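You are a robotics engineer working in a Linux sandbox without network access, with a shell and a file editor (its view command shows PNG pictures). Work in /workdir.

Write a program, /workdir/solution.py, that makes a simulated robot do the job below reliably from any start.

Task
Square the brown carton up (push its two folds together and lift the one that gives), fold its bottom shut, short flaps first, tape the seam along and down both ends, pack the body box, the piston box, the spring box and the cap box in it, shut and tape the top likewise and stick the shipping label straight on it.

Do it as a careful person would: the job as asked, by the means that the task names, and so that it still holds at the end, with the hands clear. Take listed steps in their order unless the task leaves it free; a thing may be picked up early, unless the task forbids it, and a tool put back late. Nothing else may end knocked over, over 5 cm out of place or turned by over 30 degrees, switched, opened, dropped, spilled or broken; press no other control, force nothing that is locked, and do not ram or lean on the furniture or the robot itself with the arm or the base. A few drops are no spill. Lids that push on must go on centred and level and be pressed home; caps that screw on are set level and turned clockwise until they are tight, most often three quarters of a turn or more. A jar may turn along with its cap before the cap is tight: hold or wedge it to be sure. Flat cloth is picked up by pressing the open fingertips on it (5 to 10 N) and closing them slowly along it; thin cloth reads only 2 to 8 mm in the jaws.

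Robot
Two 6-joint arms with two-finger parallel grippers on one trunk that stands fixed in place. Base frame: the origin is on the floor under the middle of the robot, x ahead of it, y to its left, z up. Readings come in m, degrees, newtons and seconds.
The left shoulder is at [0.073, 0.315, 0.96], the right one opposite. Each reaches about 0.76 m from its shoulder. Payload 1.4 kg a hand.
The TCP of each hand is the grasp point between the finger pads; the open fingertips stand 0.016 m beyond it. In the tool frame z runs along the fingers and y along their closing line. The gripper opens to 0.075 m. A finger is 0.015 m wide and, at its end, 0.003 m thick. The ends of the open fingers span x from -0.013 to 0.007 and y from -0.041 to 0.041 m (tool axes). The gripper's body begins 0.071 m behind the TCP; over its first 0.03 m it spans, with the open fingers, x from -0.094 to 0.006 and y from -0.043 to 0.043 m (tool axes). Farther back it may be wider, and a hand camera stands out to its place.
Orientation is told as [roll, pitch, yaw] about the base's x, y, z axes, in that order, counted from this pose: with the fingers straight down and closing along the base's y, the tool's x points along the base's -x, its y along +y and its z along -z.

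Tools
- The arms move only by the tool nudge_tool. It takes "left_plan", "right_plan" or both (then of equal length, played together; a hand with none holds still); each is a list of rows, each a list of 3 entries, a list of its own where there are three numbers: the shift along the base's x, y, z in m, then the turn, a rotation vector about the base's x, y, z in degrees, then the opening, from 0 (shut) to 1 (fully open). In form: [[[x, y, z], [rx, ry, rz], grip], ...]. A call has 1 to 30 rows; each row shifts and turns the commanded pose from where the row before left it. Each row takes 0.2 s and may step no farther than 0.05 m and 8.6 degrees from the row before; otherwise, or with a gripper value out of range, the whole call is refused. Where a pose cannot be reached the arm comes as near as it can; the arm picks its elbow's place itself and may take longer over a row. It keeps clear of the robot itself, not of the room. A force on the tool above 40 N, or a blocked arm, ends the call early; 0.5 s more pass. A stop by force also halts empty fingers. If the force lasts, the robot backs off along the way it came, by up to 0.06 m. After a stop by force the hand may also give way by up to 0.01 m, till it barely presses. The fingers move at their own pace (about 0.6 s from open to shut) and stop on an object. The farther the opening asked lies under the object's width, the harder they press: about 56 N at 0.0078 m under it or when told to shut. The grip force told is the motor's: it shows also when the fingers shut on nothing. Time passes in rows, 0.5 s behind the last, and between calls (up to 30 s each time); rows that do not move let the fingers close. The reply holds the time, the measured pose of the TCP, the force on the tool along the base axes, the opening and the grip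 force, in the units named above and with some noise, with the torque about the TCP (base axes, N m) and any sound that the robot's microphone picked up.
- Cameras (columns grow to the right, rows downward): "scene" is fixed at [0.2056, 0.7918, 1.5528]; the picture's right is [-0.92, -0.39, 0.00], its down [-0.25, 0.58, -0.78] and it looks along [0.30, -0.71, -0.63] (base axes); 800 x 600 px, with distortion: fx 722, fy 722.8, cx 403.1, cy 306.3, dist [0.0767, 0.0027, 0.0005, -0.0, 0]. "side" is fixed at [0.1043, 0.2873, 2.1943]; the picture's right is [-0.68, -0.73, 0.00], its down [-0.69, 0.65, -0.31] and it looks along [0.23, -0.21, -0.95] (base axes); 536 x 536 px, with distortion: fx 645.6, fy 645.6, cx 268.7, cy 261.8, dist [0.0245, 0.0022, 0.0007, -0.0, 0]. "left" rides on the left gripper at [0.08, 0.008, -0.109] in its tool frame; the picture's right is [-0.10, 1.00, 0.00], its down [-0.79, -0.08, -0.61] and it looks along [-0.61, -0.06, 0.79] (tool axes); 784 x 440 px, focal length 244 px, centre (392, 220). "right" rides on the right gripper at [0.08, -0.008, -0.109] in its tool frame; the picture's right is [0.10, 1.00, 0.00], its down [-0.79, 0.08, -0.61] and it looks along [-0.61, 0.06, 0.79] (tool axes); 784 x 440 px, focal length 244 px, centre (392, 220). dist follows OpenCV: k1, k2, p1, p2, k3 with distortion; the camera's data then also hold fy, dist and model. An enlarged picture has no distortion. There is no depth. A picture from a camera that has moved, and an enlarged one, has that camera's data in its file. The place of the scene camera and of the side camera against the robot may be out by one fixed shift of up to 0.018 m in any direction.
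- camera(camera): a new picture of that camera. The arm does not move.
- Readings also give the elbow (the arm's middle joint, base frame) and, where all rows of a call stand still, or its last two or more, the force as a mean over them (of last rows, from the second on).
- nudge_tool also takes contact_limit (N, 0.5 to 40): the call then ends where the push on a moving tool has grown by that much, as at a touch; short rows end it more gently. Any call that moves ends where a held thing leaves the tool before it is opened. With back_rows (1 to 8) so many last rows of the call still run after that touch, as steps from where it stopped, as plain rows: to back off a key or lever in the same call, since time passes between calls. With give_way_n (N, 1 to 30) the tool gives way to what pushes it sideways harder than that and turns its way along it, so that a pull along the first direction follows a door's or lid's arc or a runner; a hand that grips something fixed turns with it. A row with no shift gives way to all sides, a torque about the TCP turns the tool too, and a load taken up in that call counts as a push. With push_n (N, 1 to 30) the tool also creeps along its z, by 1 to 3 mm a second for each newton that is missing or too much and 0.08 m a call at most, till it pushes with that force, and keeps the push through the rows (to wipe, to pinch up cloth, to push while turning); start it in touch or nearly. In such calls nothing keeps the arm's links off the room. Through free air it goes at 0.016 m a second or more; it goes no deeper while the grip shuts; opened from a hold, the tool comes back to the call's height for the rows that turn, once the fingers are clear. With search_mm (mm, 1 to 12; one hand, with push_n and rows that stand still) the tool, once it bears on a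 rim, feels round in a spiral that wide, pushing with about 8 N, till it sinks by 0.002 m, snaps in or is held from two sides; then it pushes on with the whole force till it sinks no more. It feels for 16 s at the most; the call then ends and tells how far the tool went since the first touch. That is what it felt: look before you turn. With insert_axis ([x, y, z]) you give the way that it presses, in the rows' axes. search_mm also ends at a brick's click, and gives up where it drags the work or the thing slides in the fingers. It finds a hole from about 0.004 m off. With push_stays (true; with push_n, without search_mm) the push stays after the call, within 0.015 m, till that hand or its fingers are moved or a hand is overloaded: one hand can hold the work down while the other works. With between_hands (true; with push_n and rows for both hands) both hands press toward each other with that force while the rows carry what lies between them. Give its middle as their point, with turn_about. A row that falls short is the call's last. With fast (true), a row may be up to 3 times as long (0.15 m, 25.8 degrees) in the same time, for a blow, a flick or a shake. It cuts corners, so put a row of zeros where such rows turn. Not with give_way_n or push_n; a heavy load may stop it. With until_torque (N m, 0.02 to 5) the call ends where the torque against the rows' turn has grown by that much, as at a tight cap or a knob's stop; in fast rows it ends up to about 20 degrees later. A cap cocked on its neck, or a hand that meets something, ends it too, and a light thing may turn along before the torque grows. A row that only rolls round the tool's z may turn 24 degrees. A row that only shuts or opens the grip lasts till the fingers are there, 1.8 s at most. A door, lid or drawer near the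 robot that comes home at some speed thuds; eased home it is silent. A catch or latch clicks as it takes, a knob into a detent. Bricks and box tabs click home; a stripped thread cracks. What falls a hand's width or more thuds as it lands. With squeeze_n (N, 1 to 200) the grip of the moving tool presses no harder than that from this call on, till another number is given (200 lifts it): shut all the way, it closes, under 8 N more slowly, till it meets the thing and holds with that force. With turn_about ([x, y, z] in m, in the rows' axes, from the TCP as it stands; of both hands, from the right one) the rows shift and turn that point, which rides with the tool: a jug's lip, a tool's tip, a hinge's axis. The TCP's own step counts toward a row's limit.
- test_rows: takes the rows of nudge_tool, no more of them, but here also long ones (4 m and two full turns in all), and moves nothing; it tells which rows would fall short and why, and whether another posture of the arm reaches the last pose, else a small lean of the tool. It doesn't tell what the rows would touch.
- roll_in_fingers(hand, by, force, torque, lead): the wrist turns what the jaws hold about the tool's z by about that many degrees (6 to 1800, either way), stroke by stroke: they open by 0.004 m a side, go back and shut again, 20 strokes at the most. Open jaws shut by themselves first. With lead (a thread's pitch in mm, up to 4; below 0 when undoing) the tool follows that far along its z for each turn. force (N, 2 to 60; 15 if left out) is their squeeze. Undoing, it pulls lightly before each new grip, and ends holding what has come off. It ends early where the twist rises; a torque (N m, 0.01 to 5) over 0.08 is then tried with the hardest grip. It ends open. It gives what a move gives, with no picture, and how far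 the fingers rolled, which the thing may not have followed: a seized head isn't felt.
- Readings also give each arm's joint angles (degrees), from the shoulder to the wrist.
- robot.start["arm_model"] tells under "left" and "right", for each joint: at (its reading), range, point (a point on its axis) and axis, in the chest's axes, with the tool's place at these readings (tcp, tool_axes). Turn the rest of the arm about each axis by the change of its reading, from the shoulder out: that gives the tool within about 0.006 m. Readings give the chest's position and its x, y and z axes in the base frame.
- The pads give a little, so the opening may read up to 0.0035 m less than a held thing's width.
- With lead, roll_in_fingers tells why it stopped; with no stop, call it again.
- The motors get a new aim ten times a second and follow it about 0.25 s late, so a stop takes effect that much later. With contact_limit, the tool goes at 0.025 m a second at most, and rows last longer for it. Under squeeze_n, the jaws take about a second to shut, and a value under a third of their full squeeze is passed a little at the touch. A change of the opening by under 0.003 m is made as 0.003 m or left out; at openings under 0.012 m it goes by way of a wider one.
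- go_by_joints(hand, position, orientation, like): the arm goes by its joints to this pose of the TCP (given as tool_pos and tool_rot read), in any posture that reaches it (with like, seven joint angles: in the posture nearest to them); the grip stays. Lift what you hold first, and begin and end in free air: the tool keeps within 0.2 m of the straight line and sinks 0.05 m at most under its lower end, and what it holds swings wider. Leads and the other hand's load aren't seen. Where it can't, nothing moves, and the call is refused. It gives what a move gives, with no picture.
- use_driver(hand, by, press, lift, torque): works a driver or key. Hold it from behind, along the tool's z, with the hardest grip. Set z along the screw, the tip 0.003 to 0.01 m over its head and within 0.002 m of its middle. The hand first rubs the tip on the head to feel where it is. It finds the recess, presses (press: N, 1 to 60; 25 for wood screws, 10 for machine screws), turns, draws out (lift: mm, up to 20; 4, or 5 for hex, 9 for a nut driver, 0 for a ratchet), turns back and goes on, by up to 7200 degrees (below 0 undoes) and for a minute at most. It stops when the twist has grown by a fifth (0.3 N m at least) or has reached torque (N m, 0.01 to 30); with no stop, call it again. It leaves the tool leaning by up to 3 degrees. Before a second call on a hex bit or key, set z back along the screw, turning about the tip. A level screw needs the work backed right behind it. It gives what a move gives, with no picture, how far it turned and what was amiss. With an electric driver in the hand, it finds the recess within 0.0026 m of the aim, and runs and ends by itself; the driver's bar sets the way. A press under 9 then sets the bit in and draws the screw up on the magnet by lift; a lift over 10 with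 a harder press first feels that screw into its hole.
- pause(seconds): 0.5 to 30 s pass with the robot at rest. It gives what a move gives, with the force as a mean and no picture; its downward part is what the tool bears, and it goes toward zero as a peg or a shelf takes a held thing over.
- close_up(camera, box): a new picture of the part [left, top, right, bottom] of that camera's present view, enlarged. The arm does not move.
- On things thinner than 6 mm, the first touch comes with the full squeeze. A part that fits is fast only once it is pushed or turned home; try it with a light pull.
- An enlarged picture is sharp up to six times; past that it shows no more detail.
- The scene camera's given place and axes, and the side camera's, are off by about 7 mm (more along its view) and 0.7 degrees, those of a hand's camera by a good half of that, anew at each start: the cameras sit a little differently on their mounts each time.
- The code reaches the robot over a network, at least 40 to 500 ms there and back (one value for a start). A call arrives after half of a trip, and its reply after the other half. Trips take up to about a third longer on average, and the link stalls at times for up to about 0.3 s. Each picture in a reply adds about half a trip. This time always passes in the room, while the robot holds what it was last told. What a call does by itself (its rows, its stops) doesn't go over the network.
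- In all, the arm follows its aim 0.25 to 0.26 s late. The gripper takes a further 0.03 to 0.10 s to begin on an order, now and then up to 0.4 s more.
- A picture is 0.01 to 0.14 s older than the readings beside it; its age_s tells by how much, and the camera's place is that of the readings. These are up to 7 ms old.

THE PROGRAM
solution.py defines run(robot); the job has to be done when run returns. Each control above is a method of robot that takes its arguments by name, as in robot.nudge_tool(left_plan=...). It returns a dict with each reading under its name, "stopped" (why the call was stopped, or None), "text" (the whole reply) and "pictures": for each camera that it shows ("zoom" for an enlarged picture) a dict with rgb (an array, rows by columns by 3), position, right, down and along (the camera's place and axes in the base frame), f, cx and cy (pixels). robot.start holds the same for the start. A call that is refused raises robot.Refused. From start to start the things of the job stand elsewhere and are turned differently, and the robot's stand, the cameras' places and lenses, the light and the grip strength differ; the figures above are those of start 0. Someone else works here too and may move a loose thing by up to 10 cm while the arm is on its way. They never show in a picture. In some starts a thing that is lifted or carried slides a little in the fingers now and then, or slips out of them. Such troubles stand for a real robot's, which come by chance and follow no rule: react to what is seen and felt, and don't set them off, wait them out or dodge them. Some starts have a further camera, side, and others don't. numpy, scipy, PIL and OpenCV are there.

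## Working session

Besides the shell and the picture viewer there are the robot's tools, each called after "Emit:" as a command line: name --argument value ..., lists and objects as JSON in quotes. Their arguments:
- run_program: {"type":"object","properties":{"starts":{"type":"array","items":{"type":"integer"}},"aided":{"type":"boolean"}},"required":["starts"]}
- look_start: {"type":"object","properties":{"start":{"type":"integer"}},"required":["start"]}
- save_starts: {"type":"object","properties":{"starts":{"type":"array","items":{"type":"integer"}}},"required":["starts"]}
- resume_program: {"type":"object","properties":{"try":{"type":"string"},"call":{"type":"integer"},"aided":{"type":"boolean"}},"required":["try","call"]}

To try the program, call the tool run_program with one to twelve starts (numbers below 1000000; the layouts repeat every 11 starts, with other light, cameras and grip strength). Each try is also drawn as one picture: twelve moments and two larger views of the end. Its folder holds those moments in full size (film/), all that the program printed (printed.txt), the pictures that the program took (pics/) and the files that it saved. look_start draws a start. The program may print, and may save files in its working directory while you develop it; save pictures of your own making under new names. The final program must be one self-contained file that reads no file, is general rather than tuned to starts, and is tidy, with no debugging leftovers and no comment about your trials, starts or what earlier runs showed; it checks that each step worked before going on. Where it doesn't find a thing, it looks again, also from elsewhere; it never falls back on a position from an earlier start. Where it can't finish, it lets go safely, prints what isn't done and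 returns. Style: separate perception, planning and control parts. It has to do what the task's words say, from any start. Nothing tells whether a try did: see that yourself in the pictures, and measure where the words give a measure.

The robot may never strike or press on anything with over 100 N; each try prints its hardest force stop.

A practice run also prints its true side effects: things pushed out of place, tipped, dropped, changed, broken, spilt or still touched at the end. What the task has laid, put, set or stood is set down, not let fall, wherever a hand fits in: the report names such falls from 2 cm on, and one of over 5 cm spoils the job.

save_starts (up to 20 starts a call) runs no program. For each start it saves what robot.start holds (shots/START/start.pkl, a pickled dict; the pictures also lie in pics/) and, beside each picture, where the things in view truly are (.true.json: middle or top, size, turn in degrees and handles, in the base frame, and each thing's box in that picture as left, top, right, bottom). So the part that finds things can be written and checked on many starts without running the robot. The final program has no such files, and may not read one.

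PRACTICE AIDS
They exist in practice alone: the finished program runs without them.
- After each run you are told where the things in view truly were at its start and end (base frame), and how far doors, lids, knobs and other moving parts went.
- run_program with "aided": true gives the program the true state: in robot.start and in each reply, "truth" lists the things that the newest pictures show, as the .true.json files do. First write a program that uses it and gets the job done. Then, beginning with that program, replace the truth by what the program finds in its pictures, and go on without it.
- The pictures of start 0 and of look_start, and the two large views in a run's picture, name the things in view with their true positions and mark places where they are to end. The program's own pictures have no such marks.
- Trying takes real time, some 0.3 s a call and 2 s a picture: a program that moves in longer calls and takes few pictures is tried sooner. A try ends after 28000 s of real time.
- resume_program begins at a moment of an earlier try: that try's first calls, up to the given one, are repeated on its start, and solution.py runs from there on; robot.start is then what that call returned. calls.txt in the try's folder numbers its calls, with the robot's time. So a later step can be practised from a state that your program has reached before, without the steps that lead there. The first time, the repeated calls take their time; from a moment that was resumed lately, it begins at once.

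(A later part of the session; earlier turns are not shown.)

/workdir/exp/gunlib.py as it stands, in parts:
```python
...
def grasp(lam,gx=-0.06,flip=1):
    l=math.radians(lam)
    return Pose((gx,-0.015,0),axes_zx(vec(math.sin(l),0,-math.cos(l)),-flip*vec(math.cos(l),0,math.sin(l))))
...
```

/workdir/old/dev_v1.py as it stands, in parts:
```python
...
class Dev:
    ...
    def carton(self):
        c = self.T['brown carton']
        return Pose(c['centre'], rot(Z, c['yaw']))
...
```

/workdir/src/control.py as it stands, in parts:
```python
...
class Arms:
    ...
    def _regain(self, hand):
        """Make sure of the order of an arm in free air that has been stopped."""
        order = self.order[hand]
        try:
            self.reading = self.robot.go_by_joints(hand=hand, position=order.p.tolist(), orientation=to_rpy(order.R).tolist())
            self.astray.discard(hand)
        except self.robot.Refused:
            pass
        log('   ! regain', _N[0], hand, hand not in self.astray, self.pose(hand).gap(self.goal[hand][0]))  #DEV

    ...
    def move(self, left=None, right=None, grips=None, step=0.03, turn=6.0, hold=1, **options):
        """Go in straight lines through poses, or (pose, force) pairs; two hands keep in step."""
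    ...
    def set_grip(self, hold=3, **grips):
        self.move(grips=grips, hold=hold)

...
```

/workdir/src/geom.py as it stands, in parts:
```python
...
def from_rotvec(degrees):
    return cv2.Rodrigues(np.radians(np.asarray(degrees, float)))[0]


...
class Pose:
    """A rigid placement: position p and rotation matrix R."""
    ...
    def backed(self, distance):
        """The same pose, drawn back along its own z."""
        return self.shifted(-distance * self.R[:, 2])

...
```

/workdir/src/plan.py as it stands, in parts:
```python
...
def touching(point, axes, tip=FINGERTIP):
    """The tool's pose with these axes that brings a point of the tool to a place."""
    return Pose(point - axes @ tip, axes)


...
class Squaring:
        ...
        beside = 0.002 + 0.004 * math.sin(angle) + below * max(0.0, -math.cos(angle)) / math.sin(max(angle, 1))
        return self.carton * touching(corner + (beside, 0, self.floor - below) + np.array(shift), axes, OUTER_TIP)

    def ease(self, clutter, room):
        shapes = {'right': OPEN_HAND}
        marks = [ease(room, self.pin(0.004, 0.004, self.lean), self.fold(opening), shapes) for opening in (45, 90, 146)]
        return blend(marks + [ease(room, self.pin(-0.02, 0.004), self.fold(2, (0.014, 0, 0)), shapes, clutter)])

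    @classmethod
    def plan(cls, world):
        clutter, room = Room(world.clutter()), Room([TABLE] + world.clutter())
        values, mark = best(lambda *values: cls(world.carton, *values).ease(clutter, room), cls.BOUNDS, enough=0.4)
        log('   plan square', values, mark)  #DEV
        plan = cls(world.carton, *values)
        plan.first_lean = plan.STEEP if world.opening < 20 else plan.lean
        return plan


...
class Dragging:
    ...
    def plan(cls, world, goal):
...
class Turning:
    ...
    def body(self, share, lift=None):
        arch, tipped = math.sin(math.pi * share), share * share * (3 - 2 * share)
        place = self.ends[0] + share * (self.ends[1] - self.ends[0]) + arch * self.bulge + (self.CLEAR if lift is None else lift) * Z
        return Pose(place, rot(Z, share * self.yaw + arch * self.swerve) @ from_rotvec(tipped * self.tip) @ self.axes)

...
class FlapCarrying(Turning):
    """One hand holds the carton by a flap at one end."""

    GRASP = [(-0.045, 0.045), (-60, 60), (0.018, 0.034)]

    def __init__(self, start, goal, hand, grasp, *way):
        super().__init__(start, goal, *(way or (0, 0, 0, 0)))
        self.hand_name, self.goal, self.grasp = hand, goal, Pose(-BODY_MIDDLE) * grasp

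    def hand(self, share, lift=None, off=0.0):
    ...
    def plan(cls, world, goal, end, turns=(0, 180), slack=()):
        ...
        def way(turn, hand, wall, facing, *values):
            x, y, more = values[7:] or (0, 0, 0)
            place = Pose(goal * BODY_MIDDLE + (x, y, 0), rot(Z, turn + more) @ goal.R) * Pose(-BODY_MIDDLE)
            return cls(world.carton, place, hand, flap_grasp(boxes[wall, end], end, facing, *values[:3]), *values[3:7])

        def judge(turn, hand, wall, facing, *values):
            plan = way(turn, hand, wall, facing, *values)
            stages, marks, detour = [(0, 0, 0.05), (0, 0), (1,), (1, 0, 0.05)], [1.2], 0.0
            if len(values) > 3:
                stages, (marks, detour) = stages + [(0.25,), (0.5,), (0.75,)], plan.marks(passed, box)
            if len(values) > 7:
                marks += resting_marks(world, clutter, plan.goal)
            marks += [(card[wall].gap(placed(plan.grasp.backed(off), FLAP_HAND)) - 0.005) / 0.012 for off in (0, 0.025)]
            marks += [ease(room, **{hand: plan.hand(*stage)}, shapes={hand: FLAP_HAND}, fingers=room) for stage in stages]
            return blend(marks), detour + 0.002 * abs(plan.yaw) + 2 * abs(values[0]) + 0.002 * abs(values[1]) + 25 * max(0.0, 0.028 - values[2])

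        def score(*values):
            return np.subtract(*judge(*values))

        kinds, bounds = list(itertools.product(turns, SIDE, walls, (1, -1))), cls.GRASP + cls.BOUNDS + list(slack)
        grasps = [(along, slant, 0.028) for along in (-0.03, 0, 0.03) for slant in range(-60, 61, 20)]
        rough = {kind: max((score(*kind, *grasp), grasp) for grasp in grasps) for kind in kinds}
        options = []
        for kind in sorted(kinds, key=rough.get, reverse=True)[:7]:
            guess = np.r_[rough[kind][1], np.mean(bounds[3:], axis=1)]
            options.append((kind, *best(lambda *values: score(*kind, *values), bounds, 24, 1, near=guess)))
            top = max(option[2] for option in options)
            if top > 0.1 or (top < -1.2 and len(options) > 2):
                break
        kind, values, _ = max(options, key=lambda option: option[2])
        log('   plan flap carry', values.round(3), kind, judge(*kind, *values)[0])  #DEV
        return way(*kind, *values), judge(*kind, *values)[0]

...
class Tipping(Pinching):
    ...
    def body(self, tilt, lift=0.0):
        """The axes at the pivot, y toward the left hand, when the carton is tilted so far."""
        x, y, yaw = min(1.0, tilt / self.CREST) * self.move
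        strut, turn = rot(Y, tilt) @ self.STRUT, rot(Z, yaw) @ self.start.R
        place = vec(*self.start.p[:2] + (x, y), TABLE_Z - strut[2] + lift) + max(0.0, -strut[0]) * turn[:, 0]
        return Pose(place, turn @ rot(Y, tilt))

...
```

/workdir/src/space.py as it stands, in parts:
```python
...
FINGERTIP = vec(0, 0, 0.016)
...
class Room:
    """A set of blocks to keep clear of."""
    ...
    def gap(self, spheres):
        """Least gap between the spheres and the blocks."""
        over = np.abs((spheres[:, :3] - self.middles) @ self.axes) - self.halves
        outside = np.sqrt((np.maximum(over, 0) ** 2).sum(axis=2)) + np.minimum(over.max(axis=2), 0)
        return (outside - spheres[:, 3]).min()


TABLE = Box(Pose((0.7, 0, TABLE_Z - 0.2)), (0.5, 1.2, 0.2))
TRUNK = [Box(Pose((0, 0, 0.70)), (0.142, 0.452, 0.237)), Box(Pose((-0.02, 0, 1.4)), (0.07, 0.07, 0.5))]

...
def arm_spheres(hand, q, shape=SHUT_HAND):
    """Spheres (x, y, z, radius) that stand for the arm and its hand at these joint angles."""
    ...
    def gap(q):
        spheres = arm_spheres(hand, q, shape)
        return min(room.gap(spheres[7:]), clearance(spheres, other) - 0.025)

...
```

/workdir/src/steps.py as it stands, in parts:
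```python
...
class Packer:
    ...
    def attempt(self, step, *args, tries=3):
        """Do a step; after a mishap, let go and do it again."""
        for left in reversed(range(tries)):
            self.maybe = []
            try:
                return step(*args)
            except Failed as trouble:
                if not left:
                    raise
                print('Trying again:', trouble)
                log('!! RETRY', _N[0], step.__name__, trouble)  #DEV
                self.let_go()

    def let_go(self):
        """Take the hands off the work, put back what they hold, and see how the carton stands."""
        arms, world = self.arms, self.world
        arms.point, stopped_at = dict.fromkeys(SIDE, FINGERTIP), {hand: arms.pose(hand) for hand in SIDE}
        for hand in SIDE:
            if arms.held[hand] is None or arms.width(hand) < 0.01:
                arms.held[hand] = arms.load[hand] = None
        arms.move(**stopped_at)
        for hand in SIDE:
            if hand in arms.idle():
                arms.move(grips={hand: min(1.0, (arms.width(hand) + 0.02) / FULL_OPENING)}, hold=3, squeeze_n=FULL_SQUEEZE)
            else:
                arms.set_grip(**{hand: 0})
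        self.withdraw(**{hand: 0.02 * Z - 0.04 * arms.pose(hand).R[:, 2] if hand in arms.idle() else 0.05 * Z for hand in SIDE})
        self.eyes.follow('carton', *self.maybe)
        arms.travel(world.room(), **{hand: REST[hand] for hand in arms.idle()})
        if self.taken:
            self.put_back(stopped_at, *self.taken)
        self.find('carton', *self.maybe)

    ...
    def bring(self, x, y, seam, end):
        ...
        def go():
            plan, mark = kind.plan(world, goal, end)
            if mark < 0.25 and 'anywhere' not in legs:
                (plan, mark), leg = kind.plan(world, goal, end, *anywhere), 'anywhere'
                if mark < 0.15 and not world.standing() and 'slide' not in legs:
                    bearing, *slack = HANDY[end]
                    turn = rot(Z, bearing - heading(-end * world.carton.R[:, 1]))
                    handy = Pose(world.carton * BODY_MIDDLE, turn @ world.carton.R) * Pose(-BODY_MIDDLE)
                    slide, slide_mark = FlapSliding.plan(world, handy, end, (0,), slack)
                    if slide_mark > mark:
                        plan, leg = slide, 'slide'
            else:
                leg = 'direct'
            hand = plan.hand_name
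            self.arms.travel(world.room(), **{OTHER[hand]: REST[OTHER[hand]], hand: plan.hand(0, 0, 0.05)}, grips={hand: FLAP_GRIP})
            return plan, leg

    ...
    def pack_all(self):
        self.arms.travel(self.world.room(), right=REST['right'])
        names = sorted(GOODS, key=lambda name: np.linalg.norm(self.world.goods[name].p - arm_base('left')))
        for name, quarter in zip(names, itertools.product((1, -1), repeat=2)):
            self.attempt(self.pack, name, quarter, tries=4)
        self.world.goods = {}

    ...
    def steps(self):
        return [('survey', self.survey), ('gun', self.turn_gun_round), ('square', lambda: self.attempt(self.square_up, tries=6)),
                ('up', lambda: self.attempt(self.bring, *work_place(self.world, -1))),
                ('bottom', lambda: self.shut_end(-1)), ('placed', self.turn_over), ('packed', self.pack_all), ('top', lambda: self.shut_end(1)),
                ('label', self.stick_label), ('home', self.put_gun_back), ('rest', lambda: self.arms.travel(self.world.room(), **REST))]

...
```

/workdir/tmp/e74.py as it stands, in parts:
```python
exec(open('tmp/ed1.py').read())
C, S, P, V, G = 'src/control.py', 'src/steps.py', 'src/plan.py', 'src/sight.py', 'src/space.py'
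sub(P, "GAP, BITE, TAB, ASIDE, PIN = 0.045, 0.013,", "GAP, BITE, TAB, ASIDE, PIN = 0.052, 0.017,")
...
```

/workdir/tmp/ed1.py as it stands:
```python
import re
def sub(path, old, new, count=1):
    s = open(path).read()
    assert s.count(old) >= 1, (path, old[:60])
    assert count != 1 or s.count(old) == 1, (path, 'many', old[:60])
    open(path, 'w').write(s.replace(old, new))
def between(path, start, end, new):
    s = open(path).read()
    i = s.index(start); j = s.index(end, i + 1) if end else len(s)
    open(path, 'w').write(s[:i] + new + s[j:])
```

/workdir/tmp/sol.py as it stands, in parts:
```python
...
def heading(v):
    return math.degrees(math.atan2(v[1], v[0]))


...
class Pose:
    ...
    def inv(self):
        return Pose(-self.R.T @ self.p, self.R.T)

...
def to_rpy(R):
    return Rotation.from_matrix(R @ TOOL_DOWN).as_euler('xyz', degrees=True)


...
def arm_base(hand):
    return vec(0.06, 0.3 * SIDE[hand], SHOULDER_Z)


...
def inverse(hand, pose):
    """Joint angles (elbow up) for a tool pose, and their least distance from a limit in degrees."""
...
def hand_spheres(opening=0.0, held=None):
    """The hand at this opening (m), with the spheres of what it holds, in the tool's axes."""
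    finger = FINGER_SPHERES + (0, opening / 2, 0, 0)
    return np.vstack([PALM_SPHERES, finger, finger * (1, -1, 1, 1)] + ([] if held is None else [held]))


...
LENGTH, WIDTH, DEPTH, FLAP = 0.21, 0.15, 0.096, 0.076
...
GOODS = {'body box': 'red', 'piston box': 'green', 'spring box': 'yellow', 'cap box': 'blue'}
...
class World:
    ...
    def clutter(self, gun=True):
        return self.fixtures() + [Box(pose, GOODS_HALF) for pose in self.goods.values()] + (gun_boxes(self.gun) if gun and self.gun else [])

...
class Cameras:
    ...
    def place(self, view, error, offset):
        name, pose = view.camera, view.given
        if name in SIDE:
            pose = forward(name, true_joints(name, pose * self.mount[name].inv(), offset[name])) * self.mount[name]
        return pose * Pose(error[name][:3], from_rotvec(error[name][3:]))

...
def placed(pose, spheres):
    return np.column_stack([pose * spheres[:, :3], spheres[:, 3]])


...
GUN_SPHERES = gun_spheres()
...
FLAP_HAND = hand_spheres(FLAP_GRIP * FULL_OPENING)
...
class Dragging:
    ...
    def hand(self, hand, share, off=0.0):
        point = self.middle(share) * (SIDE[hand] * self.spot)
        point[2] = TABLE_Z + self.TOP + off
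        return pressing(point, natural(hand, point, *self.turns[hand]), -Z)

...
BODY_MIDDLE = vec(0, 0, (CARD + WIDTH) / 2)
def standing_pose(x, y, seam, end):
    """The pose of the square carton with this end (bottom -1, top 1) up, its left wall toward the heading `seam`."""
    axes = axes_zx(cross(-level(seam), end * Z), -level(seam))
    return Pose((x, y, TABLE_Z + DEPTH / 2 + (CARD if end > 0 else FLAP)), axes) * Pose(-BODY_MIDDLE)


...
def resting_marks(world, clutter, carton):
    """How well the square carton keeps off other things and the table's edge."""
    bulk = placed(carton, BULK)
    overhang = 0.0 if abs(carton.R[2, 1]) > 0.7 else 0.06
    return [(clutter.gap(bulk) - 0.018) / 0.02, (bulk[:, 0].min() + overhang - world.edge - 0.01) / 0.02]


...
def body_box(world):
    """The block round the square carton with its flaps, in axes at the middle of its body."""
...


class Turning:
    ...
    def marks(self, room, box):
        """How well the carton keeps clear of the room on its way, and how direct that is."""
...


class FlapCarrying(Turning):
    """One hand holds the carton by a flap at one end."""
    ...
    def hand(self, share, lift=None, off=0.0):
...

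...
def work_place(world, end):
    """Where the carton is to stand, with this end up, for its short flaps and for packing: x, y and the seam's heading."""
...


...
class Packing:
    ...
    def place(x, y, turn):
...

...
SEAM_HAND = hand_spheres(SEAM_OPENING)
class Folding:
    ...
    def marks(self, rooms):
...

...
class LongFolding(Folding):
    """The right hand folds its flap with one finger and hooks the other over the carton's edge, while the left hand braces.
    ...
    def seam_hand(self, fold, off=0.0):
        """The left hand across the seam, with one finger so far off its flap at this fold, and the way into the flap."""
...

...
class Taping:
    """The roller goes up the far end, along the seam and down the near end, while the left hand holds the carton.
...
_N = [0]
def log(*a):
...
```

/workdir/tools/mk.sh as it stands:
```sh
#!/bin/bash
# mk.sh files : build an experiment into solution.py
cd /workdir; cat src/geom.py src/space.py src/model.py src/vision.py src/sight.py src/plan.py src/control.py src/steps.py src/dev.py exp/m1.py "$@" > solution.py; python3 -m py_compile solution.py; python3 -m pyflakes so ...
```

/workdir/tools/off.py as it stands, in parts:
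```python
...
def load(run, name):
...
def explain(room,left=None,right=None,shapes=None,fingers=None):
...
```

```bash
cd /workdir; python3 -c "
import pickle; s=pickle.load(open('shots/0/start.pkl','rb')); print(list(s))"; cat > tmp/e75.py <<'EOF'
exec(open('tmp/ed1.py').read())
C, S, P, V, G = 'src/control.py', 'src/steps.py', 'src/plan.py', 'src/sight.py', 'src/space.py'
between(S, "        for left in reversed(range(tries)):", "    def let_go(self):", '''        for count in range(1, tries + 1):
            try:
                if count > 1:
                    self.let_go()
                self.maybe = []
                return step(*args)
            except Failed as trouble:
                if count == tries:
                    raise
                print('Trying again:', trouble)
                log('!! RETRY', _N[0], step.__name__, trouble)  #DEV

''')
sub(S, '''        names = sorted(GOODS, key=lambda name: np.linalg.norm(self.world.goods[name].p - arm_base('left')))
        for name, quarter in zip(names,''', '''        for name, quarter in zip(GOODS,''')
sub(C, "orientation=to_rpy(order.R).tolist())", "orientation=to_rpy(order.R).tolist(),\n                                                   like=list(self.reading[hand + '_joint angles']))")
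EOF
python3 tmp/e75.py; sleep 120; cat /tmp/bash_jobs.1000/97e546c841e8/stdout
```

```text
['stopped', 'text', 'clock', 'left_tool_pos', 'left_tool_rot', 'left_force', 'left_moment', 'left_width', 'left_gripper_force', 'left_joint angles', 'left_elbow', 'right_tool_pos', 'right_tool_rot', 'right_force', 'right_moment', 'right_width', 'right_gripper_force', 'right_joint angles', 'right_elbow', 'chest position', 'chest axes', 'pictures', 'arm_model']
6: turn 1.014;c 0 R back 1 -0.388;c 0 R back 1 -0.352;c 0 L left -1 -0.543;c 0 L left -1 1.196;tape place 0.2;c 0 L front 1 1.191;tip 0.237;c 0 L back -1 0.767;tape place -0.26;c 0 L back 1 1.184;crease L 1 0.675;label place -0.024;shift [-0.01 0.01 24.32] 0.839;label 1 -1 0.11;turn 0.504; margin -0.4 arms 0.01
2: turn 1.774;c 0 R back -1 -0.83;c 135 R L -1 -0.139;c 0 L left -1 -0.724;c 180 L R -1 1.197;tape place 0.165;c 180 L back 1 1.196;tip 0.174;c 180 L front -1 0.768;tape place -0.301;c 180 L front 1 1.189;crease L 1 0.681;label place -0.135;shift [-0.02 0.01 41.88] 0.826;label -1 1 0.038;turn 1.017; margin  arms 0.007
0: turn 1.542;c 0 R back 1 -0.0;c 315 R back 1 0.84;c 0 R front -1 1.194;tape place 0.199;c 0 L front 1 1.198;tip 0.281;c 180 R front -1 0.874;tape place 0.132;c 180 L front 1 1.187;crease L 1 0.586;label place 0.178;shift [ 0.01 0.01 25.42] 0.552;label 1 -1 0.452;turn 1.38; margin  arms 
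1: turn 2.058;c 180 L back 1 -0.298;c 135 R L -1 -0.034;c 0 L left -1 0.161;c 180 L left 1 0.332;tape place 0.208;c 180 L back 1 1.198;tip 0.242;c 0 R right 1 1.063;tape place 0.056;c 180 R front 1 1.192;crease L 1 0.635;label place 0.105;shift [-0.02 -0. 36.4 ] 0.71;label -1 1 0.342;turn 2.003; margin  arms 0.02
3: turn 1.742;c 0 R back 1 0.113;c 0 R back 1 0.246;c 0 L left -1 1.198;tape place 0.207;c 0 L front 1 1.196;tip 0.284;c 180 R front -1 0.794;tape place 0.021;c 180 L front 1 1.192;crease L 1 0.635;label place 0.063;shift [-0.02 0.05 27.38] 0.685;label 1 -1 0.291;turn 1.288; margin  arms 0.011
4: turn 1.457;c 180 L back 1 -0.474;c 315 R back 1 -0.217;c 0 L left -1 -0.005;c 180 L left 1 0.022;c 90 L left 1 0.048;c 0 L front 1 1.193;tape place 0.207;c 0 L front 1 1.193;tip 0.28;c 180 R front -1 0.889;tape place -0.004;c 180 L front 1 1.187;crease L 1 0.631;label place 0.127;shift [-0.01 -0. 25.5 ] 0.697;label 1 -1 0.314;turn 1.444; margin  arms 0.014
5: turn 1.366;c 0 R back 1 0.303;tape place 0.212;c 0 L front 1 1.199;tip 0.271;c 180 R L 1 1.018;tape place 0.125;c 180 L front 1 1.19;crease L 1 0.603;label place 0.099;shift [-0.02 0.02 34.05] 0.594;label 1 -1 0.386;turn 1.368; margin  arms -0.004
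7: turn 2.01;c 180 L back 1 -0.484;c 90 L left -1 -0.037;c 0 L left -1 0.226;c 180 L left 1 0.133;c 90 L left 1 0.164;c 0 L front 1 1.198;tape place 0.208;c 0 L front 1 1.196;tip 0.28;c 180 R front -1 0.902;tape place 0.054;c 180 L front 1 1.184;crease L 1 0.619;label place 0.128;shift [-0.02 -0.01 36.65] 0.696;label -1 1 0.446;turn 1.734; margin  arms 0.017
```

```bash
cd /workdir; sed -i 's/(0.142, 0.452, 0.237)/(0.137, 0.447, 0.232)/' src/space.py; cat > tmp/o2.py <<'EOF'
exec(open('/workdir/tools/off.py').read())
for n in map(int, sys.argv[1:]):
    P = load('%ddry' % n, 'square'); w = P.world; goal = standing_pose(*work_place(w, -1))
    print('layout', n, 'carton', (w.carton * BODY_MIDDLE)[:2], round(heading(w.carton.R[:, 0])), 'edge %.2f' % w.edge, 'goal', np.round(work_place(w, -1), 2))
    room = Room([TABLE] + w.clutter())
    for args in ((), (range(0, 360, 45), [(-0.03, 0.12), (-0.08, 0.08), (-30, 30)])):
        plan, mark = FlapCarrying.plan(w, goal, -1, *args)
        h = plan.hand_name; out = []
        for stage in [(0, 0, 0.05), (0, 0), (0.25,), (0.5,), (0.75,), (1,), (1, 0, 0.05)]:
            q, m = inverse(h, plan.hand(*stage)); s = arm_spheres(h, q, FLAP_HAND)
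            out.append('m%.0f t%.0f r%.0f' % (m, 1000 * Room(TRUNK).gap(s[7:]), 1000 * room.gap(s[7:])))
        print('      ', ' | '.join(out), np.round(plan.marks(room, body_box(w))[0][:5], 1), np.round(resting_marks(w, Room(w.clutter()), plan.goal), 1))
        if mark > 0.25: break
EOF
(python3 tmp/o2.py 6 1 4 > tmp/a.out 2>&1 & python3 tmp/o2.py 2 7 0 > tmp/b.out 2>&1; wait); cat tmp/a.out tmp/b.out | sed 's/  */ /g'; for n in 33 34 35 36 37 38 39 40 41 42 43; do echo -n "$n: "; sed -n '/checkpoint square/,/checkpoint up/p' runs/069_start$n/log.txt | grep "plan flap" | sed -E "s/\[[^]]*\]//; s/ *plan flap carry//" | head -4 | tr '\n' ';'; echo; done
```

```text
layout 6 carton [0.507 0.131] -90 edge 0.24 goal [ 0.44 0.02 90. -1. ]
 plan flap carry [ 0.026 -51.383 0.034 0.007 0.012 0.033 -2.549] (0, 'right', 'back', 1) -0.382
 m-1 t15 r15 | m8 t41 r41 | m40 t96 r96 | m60 t145 r145 | m28 t241 r215 | m4 t283 r198 | m17 t290 r184 [1.9 1.3 0.6 0.7 1.2] [3.5 5.8]
 plan flap carry [ 0.022 -45.415 0.034 -0.005 -0.001 0.026 1.961 -0.03 0.023 -0.099] (0, 'right', 'back', 1) -0.313
 m0 t3 r3 | m9 t33 r33 | m40 t82 r82 | m59 t127 r127 | m29 t220 r220 | m7 t267 r225 | m19 t267 r214 [1.6 0.9 0.2 0.3 1. ] [4.3 4.3]
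layout 1 carton [ 0.543 -0.012] -100 edge 0.29 goal [ 0.44 -0. 90. -1. ]
 plan flap carry [ -0.001 -30.097 0.034 -0.004 -0.004 0.025 -4.457] (180, 'left', 'back', 1) -0.218
 m3 t2 r2 | m5 t38 r38 | m33 t121 r121 | m60 t230 r230 | m22 t209 r209 | m26 t167 r167 | m22 t171 r171 [1.5 0.8 0.1 0.3 1. ] [1.4 3.2]
 plan flap carry [ 0.045 -18.467 0.034 -0.1 -0.007 0.029 -2.472 -0.005 -0.074 14.906] (270, 'right', 'back', 1) -0.016
 m6 t6 r6 | m12 t45 r45 | m18 t76 r76 | m15 t135 r135 | m9 t217 r217 | m12 t262 r244 | m11 t259 r259 [1.7 1. 0.3 0.5 1.1] [5.1 0.6]
layout 4 carton [0.539 0.042] -96 edge 0.28 goal [ 0.44 0.02 90. -1. ]
 plan flap carry [ -0.016 -30.572 0.034 0.001 0.007 0.042 -2.965] (180, 'left', 'back', 1) -0.394
 m-0 t-1 r-1 | m1 t34 r34 | m27 t111 r111 | m58 t226 r226 | m25 t203 r203 | m26 t174 r174 | m22 t180 r180 [1.2 1.8 1.2 1.2 1.5] [2.3 3.7]
 plan flap carry [ 0.044 -30.177 0.034 -0.004 0.002 0.038 -1.425 -0.025 -0.059 24.676] (315, 'right', 'back', 1) -0.101
 m4 t4 r4 | m11 t41 r41 | m45 t86 r86 | m59 t131 r131 | m13 t233 r233 | m10 t270 r243 | m14 t264 r256 [2. 1.6 0.9 1. 1.4] [4.4 0.9]
layout 2 carton [0.492 0.089] -90 edge 0.22 goal [ 0.44 0.02 90. -1. ]
 plan flap carry [ 0.045 -35.2 0.034 -0.008 0.002 0.02 5.528] (0, 'right', 'back', -1) -0.83
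 m-7 t12 r12 | m2 t46 r46 | m18 t92 r92 | m5 t159 r159 | m-1 t252 r197 | m-3 t280 r171 | m0 t289 r175 [ 1.4 0.5 -0.3 -0.1 0.8] [4.5 6.7]
 plan flap carry [ -0.005 -16.036 0.029 -0.043 -0.018 0.027 22.696 -0.03 -0.08 12.015] (135, 'right', 'left', -1) -0.05
 m20 t9 r9 | m23 t44 r16 | m33 t45 r45 | m28 t149 r149 | m5 t135 r135 | m15 t128 r128 | m11 t121 r121 [1.4 0.9 0.2 0.4 1. ] [0.4 3. ]
layout 7 carton [0.538 0.024] -94 edge 0.29 goal [ 0.44 0.02 90. -1. ]
 plan flap carry [ -0.009 -27.161 0.034 0.001 0.001 0.035 -4.512] (180, 'left', 'back', 1) -0.37
 m1 t-2 r-2 | m2 t33 r33 | m29 t116 r116 | m54 t238 r238 | m17 t215 r215 | m23 t171 r171 | m19 t176 r176 [1.9 1.4 0.7 0.8 1.3] [2.6 3.1]
 plan flap carry [ -0.005 -16.06 0.028 -0.038 0.002 0.029 1.262 -0.009 0.068 -4.753] (90, 'left', 'left', -1) -0.007
 m13 t12 r12 | m14 t52 r15 | m33 t52 r52 | m12 t120 r120 | m5 t177 r177 | m11 t171 r171 | m12 t179 r179 [1.7 0.8 0.3 0.5 1.1] [0.4 0.8]
layout 0 carton [0.585 0.073] -107 edge 0.37 goal [ 0.46 0.02 90. -1. ]
 plan flap carry [ 0.014 -57.796 0.034 0.009 -0.002 0.043 -0.33 ] (0, 'right', 'back', 1) -0.0
 m4 t62 r62 | m13 t87 r87 | m40 t136 r136 | m60 t181 r181 | m30 t269 r241 | m9 t287 r206 | m19 t292 r185 [2.2 1.9 1.3 1.3 1.6] [5.1 0.1]
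 plan flap carry [ 0.025 -33.651 0.029 -0.094 -0.021 0.049 -2.984 0.069 -0.08 -25.576] (315, 'right', 'back', 1) 0.905
 m18 t38 r38 | m25 t70 r70 | m29 t101 r101 | m40 t143 r143 | m27 t228 r228 | m21 t296 r225 | m31 t275 r231 [2.4 2.2 1.7 1.6 1.8] [2.7 1.1]
33:   (0, 'right', 'back', 1) 0.332;
34: 
35:   (0, 'right', 'back', -1) -0.651;  (315, 'right', 'back', 1) -0.159;  (0, 'left', 'left', -1) -1.132;  (0, 'right', 'back', -1) -0.669;
36:   (0, 'right', 'back', 1) 0.301;
37:   (180, 'left', 'left', -1) -1.109;  (90, 'left', 'left', -1) -0.024;  (0, 'left', 'left', -1) -0.397;  (0, 'left', 'front', 1) 1.192;
38:   (0, 'right', 'back', 1) -0.021;  (270, 'right', 'back', 1) 0.692;  (0, 'right', 'front', -1) 1.194;
39:   (0, 'right', 'back', 1) -0.218;  (0, 'right', 'back', 1) 0.111;  (0, 'right', 'left', -1) -1.097;  (0, 'right', 'back', 1) -0.224;
40: 
41:   (0, 'right', 'back', 1) -0.056;  (270, 'right', 'back', 1) 0.943;  (0, 'right', 'front', -1) 1.194;
42:   (180, 'left', 'back', 1) 0.468;
43:   (0, 'right', 'back', 1) 1.041;
```

```bash
cd /workdir; sed -n 71,83p src/geom.py; cat > tmp/e76.py <<'EOF'
exec(open('tmp/ed1.py').read())
C, S, P, V, G = 'src/control.py', 'src/steps.py', 'src/plan.py', 'src/sight.py', 'src/space.py'
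between(P, '''    """One hand holds the carton by a flap at one end."""''', '''    @classmethod
    def plan(cls, world, goal, end, turns''', '''    """One hand holds the carton by a flap at one end. A level flap gives, so the hand can take it already tipped a little."""

    GRASP = [(-0.045, 0.045), (-60, 60), (0.018, 0.034), (0, 15)]

    def __init__(self, start, goal, hand, grasp, early, *way):
        super().__init__(start, goal, *(way or (0, 0, 0, 0)))
        self.hand_name, self.goal, self.grasp = hand, goal, Pose(-BODY_MIDDLE) * grasp
        self.early = early * abs(start.R[2] @ grasp.R[:, 1]) * self.tip / 90

    def hand(self, share, lift=None, off=0.0):
        """The hand on the way; with no lift given, it holds the carton clear of the table."""
        pose, turn = (self.body(share, lift) * self.grasp).backed(off), max(0.0, 1 - share / 0.35) * self.early
        rise = (DEPTH + 1.5 * FLAP) * math.radians(np.linalg.norm(turn)) if lift is None else 0.0
        return touching(pose * FINGERTIP + rise * Z, from_rotvec(turn) @ pose.R)

''')
sub(P, "x, y, more = values[7:] or (0, 0, 0)", "x, y, more = values[8:] or (0, 0, 0)")
sub(P, "*values[:3]), *values[3:7])", "*values[:3]), *values[3:8])")
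sub(P, "            if len(values) > 3:\n                stages,", "            if len(values) > 4:\n                stages,")
sub(P, "            if len(values) > 7:\n", "            if len(values) > 8:\n")
sub(P, "+ 25 * max(0.0, 0.028 - values[2])", "+ 25 * max(0.0, 0.028 - values[2]) + 0.012 * values[3]")
sub(P, "grasps = [(along, slant, 0.028) for", "grasps = [(along, slant, 0.03, 10) for")
sub(P, "np.mean(bounds[3:], axis=1)]", "np.mean(bounds[4:], axis=1)]")
sub(S, '''        arms.set_grip(**{hand: 0})
        log('   flap grip',''', '''        arms.move(**{hand: plan.hand(0, 0.0006 * np.linalg.norm(plan.early))}, grips={hand: 0}, hold=3)
        log('   flap grip',''')
EOF
python3 tmp/e76.py; (python3 tmp/o2.py 6 1 4 3 > tmp/a.out 2>&1 & python3 tmp/o2.py 2 7 0 > tmp/b.out 2>&1; wait); cat tmp/a.out tmp/b.out | sed 's/  */ /g'
```

```text
    def backed(self, distance):
        """The same pose, drawn back along its own z."""
        return self.shifted(-distance * self.R[:, 2])

    def turned(self, axis, degrees, about=None):
        turn = rot(axis, degrees)
        about = self.p if about is None else np.asarray(about, float)
        return Pose(about + turn @ (self.p - about), turn @ self.R)

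    def toward(self, other, share):
        turn = from_rotvec(share * rotvec(other.R @ self.R.T))
        return Pose(self.p + share * (other.p - self.p), turn @ self.R)

layout 6 carton [0.507 0.131] -90 edge 0.24 goal [ 0.44 0.02 90. -1. ]
 plan flap carry [ 0.006 -53.521 0.034 15. 0.001 0. 0.057 1.449] (0, 'right', 'back', 1) 0.718
 m15 t28 r28 | m23 t57 r57 | m42 t108 r108 | m56 t151 r151 | m30 t245 r226 | m19 t285 r187 | m25 t290 r168 [2.7 2.7 2.2 2.1 2. ] [3.5 5.8]
layout 1 carton [ 0.543 -0.012] -100 edge 0.29 goal [ 0.44 -0. 90. -1. ]
 plan flap carry [ 0.005 59.884 0.033 15. 0.002 -0.002 0.043 1.514] (0, 'left', 'back', -1) 0.498
 m11 t86 r86 | m15 t102 r93 | m36 t146 r146 | m46 t190 r190 | m37 t263 r213 | m33 t283 r177 | m31 t286 r172 [2.2 1.8 1.3 1.3 1.6] [1.4 3.2]
layout 4 carton [0.539 0.042] -96 edge 0.28 goal [ 0.44 0.02 90. -1. ]
 plan flap carry [ 0.009 -52.384 0.034 15. 0.002 -0.004 0.038 1.342] (0, 'right', 'back', 1) 0.423
 m10 t33 r33 | m18 t67 r67 | m42 t126 r126 | m55 t163 r163 | m36 t250 r250 | m14 t286 r235 | m22 t291 r216 [2. 1.6 0.9 1. 1.4] [2.3 3.7]
layout 3 carton [0.542 0.133] -98 edge 0.29 goal [ 0.44 0.02 90. -1. ]
 plan flap carry [ 0.002 -54.342 0.034 15. -0.001 -0.006 0.051 0.714] (0, 'right', 'back', 1) 1.046
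 m20 t45 r45 | m28 t73 r73 | m43 t112 r112 | m58 t155 r155 | m35 t246 r229 | m21 t285 r182 | m26 t290 r163 [2.5 2.3 1.8 1.7 1.8] [3.3 3.2]
layout 2 carton [0.492 0.089] -90 edge 0.22 goal [ 0.44 0.02 90. -1. ]
 plan flap carry [ 0.012 -55.431 0.034 15. 0.005 0. 0.034 -0.063] (0, 'right', 'back', 1) 0.209
 m8 t14 r14 | m16 t42 r42 | m42 t112 r112 | m57 t152 r152 | m41 t241 r205 | m22 t283 r182 | m29 t288 r181 [1.9 1.3 0.7 0.8 1.3] [4.5 6.7]
 plan flap carry [ 0.013 -55.572 0.034 14.908 0.01 -0.006 0.039 -3.798 0.025 -0.065 -2.936] (0, 'right', 'back', 1) 0.209
 m8 t15 r15 | m16 t43 r43 | m42 t116 r116 | m57 t162 r162 | m45 t258 r186 | m21 t296 r160 | m21 t299 r155 [1.6 1.6 1. 1. 1.4] [2.3 7.7]
layout 7 carton [0.538 0.024] -94 edge 0.29 goal [ 0.44 0.02 90. -1. ]
 plan flap carry [ 0.013 -51.823 0.034 14.992 -0.006 0.003 0.035 -0.333] (0, 'right', 'back', 1) 0.271
 m8 t32 r32 | m16 t66 r66 | m41 t120 r120 | m56 t156 r156 | m39 t243 r243 | m12 t285 r238 | m20 t291 r236 [1.9 1.4 0.7 0.8 1.3] [2.6 3.1]
layout 0 carton [0.585 0.073] -107 edge 0.37 goal [ 0.46 0.02 90. -1. ]
 plan flap carry [ 0.002 -59.978 0.034 15. 0.006 -0.001 0.046 -1.624] (0, 'right', 'back', 1) 0.88
 m17 t70 r70 | m25 t100 r100 | m44 t138 r138 | m60 t179 r179 | m38 t265 r232 | m18 t287 r195 | m25 t291 r173 [2.3 2. 1.4 1.4 1.7] [5.1 0.1]
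```

```bash
cd /workdir; sed -i "s/if mark < 0.25 and 'anywhere' not in legs/if mark < 0.1 and 'anywhere' not in legs/; s/if mark < 0.15 and not world.standing()/if mark < 0.05 and not world.standing()/" src/steps.py; cat > tmp/o3.py <<'EOF'
exec(open('/workdir/tools/off.py').read())
for n in map(int, sys.argv[1:]):
    P = load('%ddry' % n, 'short1'); w = P.world
    x, y, seam, end = Taping.place(w, P.taping_grasp, 1); w.carton = standing_pose(x, y, seam, 1)
    print('layout', n, 'edge %.2f' % w.edge, 'tray', w.tray.p[:2], 'gun', w.gun.p[:2], np.round(resting_marks(w, Room(w.clutter()), w.carton), 2))
    F, m = LongFolding.plan(w, 90)
    p, _ = Taping.plan(w, P.taping_grasp, F.seam_hand(90)[0])
    clutter = Room(w.clutter(gun=False) + [TABLE]); gun = hand_spheres(0.022, placed(p.grasp.inv(), GUN_SPHERES))
    explain(clutter, F.seam_hand(90)[0], p.hand(-p.END - 0.022, -p.DROP), {'right': gun, 'left': SEAM_HAND}, clutter)
    print('      gun-clutter', clutter.gap(placed(p.hand(-p.END - 0.022, -p.DROP), gun[-len(GUN_SPHERES):])))
    explain(clutter, F.seam_hand(90)[0], p.hand(-0.05, p.TOP), {'right': gun, 'left': SEAM_HAND})
    for a in ((p.END, p.TOP), (p.END + 0.005, -p.DROP), (p.END + 0.005, -p.DROP, 30)): explain(clutter, p.steady, p.hand(*a), {'right': gun})
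EOF
(python3 tmp/o3.py 6 4 > tmp/a.out 2>&1 & python3 tmp/o3.py 2 5 > tmp/b.out 2>&1; wait); cat tmp/a.out tmp/b.out | sed 's/  */ /g'
```

```text
 plan tape place [ 0.49 0.01 156.92 14. 28.55 54. -0. 80. -54.64 -62.03] -0.079
layout 6 edge 0.24 tray [0.398 0.393] gun [ 0.311 -0.206] [0.47 5.91]
 plan fold [ 57.15 -52.21 -41.42 7.19 24. 9.85 -0. 0.08 39.18] 0.263
 plan tape [ 14. 3.58 54. -0.01 40.15 -51.47 -29.23] -0.06
 l q[39, 20, 116, 6, 100, 13] m59 room120(8) fing107 | r q[15, 36, 85, -9, 44, -31] m42 room115(8) fing123 arms134
 gun-clutter 0.011215520573051512
 l q[39, 20, 116, 6, 100, 13] m59 room120(8) | r q[19, 25, 86, 1, 45, -21] m43 room181(8) arms97
 l q[10, 63, 56, 44, 30, 2] m28 room77(-1) | r q[76, 5, 140, -45, 112, -51] m35 room20(-4) arms79
 l q[10, 63, 56, 44, 30, 2] m28 room77(-1) | r q[77, 18, 145, -63, 113, -51] m25 room5(-2) arms87
 l q[10, 63, 56, 44, 30, 2] m28 room77(-1) | r q[59, 3, 139, -38, 90, -31] m36 room84(-5) arms97
 plan tape place [ 0.53 -0.01 152.59 14. 36.65 54. 0.06 80. -46.52 -49.84] 0.082
layout 4 edge 0.28 tray [0.441 0.296] gun [ 0.346 -0.306] [0.43 5.78]
 plan fold [ 52.91 -39.92 -49.44 8.61 23.98 10. 0. 0.08 39.17] 0.267
 plan tape [ 14. 10.24 54. -0.01 80. -54.45 -67.65] 0.171
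 l q[35, 28, 104, 9, 95, 6] m71 room137(8) fing107 | r q[13, 41, 76, -5, 46, -30] m44 room153(8) fing128 arms132
 gun-clutter 0.017693909797416484
 l q[35, 28, 104, 9, 95, 6] m71 room137(8) | r q[18, 26, 85, -1, 51, -24] m49 room239(8) arms83
 l q[8, 70, 71, -31, 17, 57] m15 room71(2) | r q[70, 9, 134, -44, 110, -52] m41 room45(-5) arms70
 l q[8, 70, 71, -31, 17, 57] m15 room71(2) | r q[71, 22, 138, -60, 111, -51] m28 room15(-2) arms73
 l q[8, 70, 71, -31, 17, 57] m15 room71(2) | r q[54, 8, 133, -37, 89, -31] m42 room101(-6) arms73
 plan tape place [ 0.48 -0.02 150.03 13.59 37.07 54. -0. 68.31 -48.6 -69.72] -0.145
layout 2 edge 0.22 tray [0.381 0.345] gun [ 0.315 -0.247] [0.09 6.09]
 plan fold [ 54.13 -39.9 -51.41 5.59 24. 8.45 -0. 0.08 37.61] 0.268
 plan tape [ 14. 0. 54. -0. 75.75 -55. -62.92] -0.056
 l q[41, 23, 110, 10, 96, 8] m65 room129(8) fing107 | r q[12, 27, 98, -14, 48, -29] m46 room124(8) fing125 arms126
 gun-clutter 0.015341925317192858
 l q[41, 23, 110, 10, 96, 8] m65 room129(8) | r q[15, 19, 94, -1, 47, -17] m45 room191(8) arms93
 l q[11, 61, 85, -25, 16, 45] m14 room62(2) | r q[79, 6, 137, -42, 122, -49] m38 room10(-5) arms71
 l q[11, 61, 85, -25, 16, 45] m14 room62(2) | r q[80, 19, 141, -60, 123, -49] m28 room5(4) arms80
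 l q[11, 61, 85, -25, 16, 45] m14 room62(2) | r q[62, 1, 140, -37, 100, -29] m35 room73(-5) arms81
 plan tape place [ 0.58 -0.01 153.54 13.95 38.41 54. 0.06 80. -45.33 -50.6 ] 0.144
layout 5 edge 0.33 tray [0.491 0.393] gun [ 0.39 -0.223] [0.82 5.39]
 plan fold [ 47.46 -28.5 -50.65 5. 24. 9.25 0. 0.08 35.09] 0.263
 plan tape [ 13.83 0. 54. 0.06 79.64 -47.36 -56.59] 0.233
 l q[33, 37, 86, 21, 94, 5] m65 room147(8) fing107 | r q[11, 53, 58, -2, 42, -28] m36 room98(8) fing133 arms127
 gun-clutter 0.0234428574753341
 l q[33, 37, 86, 21, 94, 5] m65 room147(8) | r q[13, 45, 58, 7, 41, -17] m36 room165(8) arms93
 l q[6, 58, 94, -44, 24, 48] m22 room64(8) | r q[61, 12, 134, -48, 98, -54] m40 room75(-6) arms54
 l q[6, 58, 94, -44, 24, 48] m22 room64(8) | r q[62, 24, 138, -65, 99, -53] m23 room25(-4) arms69
 l q[6, 58, 94, -44, 24, 48] m22 room64(8) | r q[46, 13, 130, -42, 79, -33] m45 room123(-7) arms52
```

```bash
cd /workdir; ls; wc -l src/*.py exp/m1.py exp/j1.py; cat exp/j1.py; cat tools/dr.sh; tools/mk.sh exp/j1.py; wc solution.py
```

```text
__pycache__
exp
old
pics
runs
shots
solution.py
src
start0
tmp
tools
   254 src/control.py
   135 src/dev.py
   220 src/geom.py
    10 src/keys.py
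   120 src/model.py
   881 src/plan.py
   201 src/sight.py
   188 src/space.py
   881 src/steps.py
   259 src/vision.py
    70 src/world_dev.py
    48 exp/m1.py
     2 exp/j1.py
  3269 total
def run(robot):
    job(robot)
#!/bin/bash
# dr.sh prefix n n n : dry runs of solution.py on two cores into tmp/<prefix><n>dry
cd /workdir; p=$1; shift; [ "$p" = "-" ] && p=""; cp solution.py tmp/sol.py
printf "%s\n" "$@" | xargs -P 2 -I{} sh -c "python3 tools/dry.py {} $p{} /workdir/tmp/sol.py > tmp/dry_{}.out 2>&1"
for n in "$@"; do echo -n "$n: "; grep -E "^   plan (${W:-flap carry|square|crease|label|tip|tape place})|FAILED|RETRY" tmp/$p${n}dry/log.txt | sed -E "s/\[[^]]*\]//; s/ *plan //; s/flap carry/c/; s/[(),']//g; s/  */ /g; s/right/R/; s/left/L/" | tr '\n' ';'; echo " margin $(grep '!! margin' tmp/$p${n}dry/log.txt | awk '{print $5}' | sort -n | head -1) arms $(grep '!! arms' tmp/$p${n}dry/log.txt | awk '{print $4}' | sort -n | head -1)"; done
  3189  20229 167284 solution.py
```

```bash
cd /workdir; cat exp/m1.py; cat tools/s.sh; cat tools/t.sh; cat tools/mk.sh
```

```text
CP = []
def begin(robot, resume=None):
    robot = Counted(robot)
    if resume:
        arms = Arms(robot); P = restore(*resume, arms)['packer']; P.arms = P.eyes.arms = arms; P.eyes.world = P.world; _CAMS['all'] = P.eyes.cameras.fixed
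    else:
        P = Packer(robot); arms = P.arms
    WORLD.append(P.world)
    def cp(name):
        checkpoint(name, arms, {'packer': P})
    CP[:] = [cp]
    return P, arms, P.world, cp
def peek(P, hand, target, eye, name, radius=0.09):
    arms = P.arms
    arms.travel(P.world.room(), **{hand: plan_look(P.world.room(), hand, target, eye, arms.shape(hand))})
    _CAMS[hand] = arms.picture(hand); zoom(arms, hand, target, radius, name)
def peek_tape(P):
    rim = rim_of(P.world.carton)[0]
    peek(P, 'left', rim * vec(0.11, 0, -0.02), rim * vec(0.22, -0.10, 0.08), 'near')
    peek(P, 'left', rim * vec(-0.11, 0, -0.02), rim * vec(-0.19, -0.14, 0.08), 'far')
def job(robot, resume=None, first=0, last=None):
    go(begin(robot, resume)[0], first, last)
def go(P, first=0, last=None):
    names = [name for name, _ in P.steps()]
    try:
        for name, step in P.steps()[names.index(first) if first else 0:names.index(last) + 1 if last else None]:
            t = time.process_time(); step(); CP[0](name); log('   cpu', time.process_time() - t)
    except (Failed, AssertionError) as e:
        log('!! FAILED', _N[0], e)
    except Exception:
        import traceback; log('!! FAILED', _N[0], traceback.format_exc())
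if DRY:
    exec(open('/workdir/src/keys.py').read())
    def _survey(P):
        n = which(P.arms.robot); w = P.world; L = _LAYOUT[n % 11]; G = pickle.load(open('/workdir/tmp/worlds.pkl', 'rb'))
        for k, name in NAMES.items():
            w.note(k, Pose(*G[n % 11][k]) if n % 11 in G else Pose(L[name]['centre'], rot(Z, L[name]['yaw'])))
        w.edge, w.gun_home = w.tray.p[0] - 0.16, w.gun; P.arms.travel(UNKNOWN_ROOM, **REST)
    def _follow(E, name, *states, views=None):
        if states and E.world.opening < 5: E.world.opening = states[0][1]
        if E.world.opening == 88: E.world.opening = 90
        E.support = 1.0
        return True
    Packer.survey, Eyes.follow = _survey, _follow
    Packer.look_label = Packer.watch = lambda *a: None
    spy = lambda arms: None
    Eyes.on_feeder, Eyes.laid_label = (lambda E: False), (lambda E, p: p)
    Eyes.patch = lambda *a: np.ones((4, 4), bool)
#!/bin/bash
# s.sh run [starts] : short summary of a run
r=$1; shift
for d in ${@:-$(ls -d /workdir/runs/${r}_start* | sed 's/.*start//')}; do echo "== $d (layout $((d % 11)))"; f=/workdir/runs/${r}_start$d/log.txt
 grep '== checkpoint' $f | awk '{printf "%s:%s ", $3, $5}'; echo
 grep -E '!! (RETRY|FAILED|STOP)' $f | sed 's/stopped in //; s/; the commanded.*//; s/  */ /g' | cut -c1-130 | head -${N:-14}
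done
#!/bin/bash
# t.sh run start from to : log lines between calls
awk -v a=$3 -v b=${4:-99999} '{ if ($1 ~ /^[0-9]+$/) n=$1; if (n>=a && n<=b) print }' /workdir/runs/$1_start$2/log.txt | sed 's/  */ /g; s/from prior/pr/; s/checkpoint//; s/\[ /[/g; s/-0 /0 /g; s/0\.0 0\.0/0 0/g' | cut -c1-${CUT:-170}
#!/bin/bash
# mk.sh files : build an experiment into solution.py
cd /workdir; cat src/geom.py src/space.py src/model.py src/vision.py src/sight.py src/plan.py src/control.py src/steps.py src/dev.py exp/m1.py "$@" > solution.py; python3 -m py_compile solution.py; python3 -m pyflakes solution.py 2>/dev/null | head
```

```bash
cd /workdir; time tools/dr.sh - 2 9
```

```text
2: square 0.855;c 0 R back 1 0.179;tape place 0.182;c 0 L front 1 1.19;tip 0.174;c 180 R L 1 1.184;tape place -0.147;c 180 L front 1 1.187;crease L 1 0.669;label place -0.07;label -1 1 0.177; margin  arms -0.002
9: square 0.813;c 0 L back -1 1.171;tape place 0.213;c 0 L front 1 1.194;tip 0.238;c 0 L left -1 1.191;tape place 0.126;c 180 R front 1 1.194;crease L 1 0.579;label place 0.19;label 1 -1 0.404; margin  arms 0.008
real	2m19.757s
user	4m18.978s
sys	0m0.187s
```

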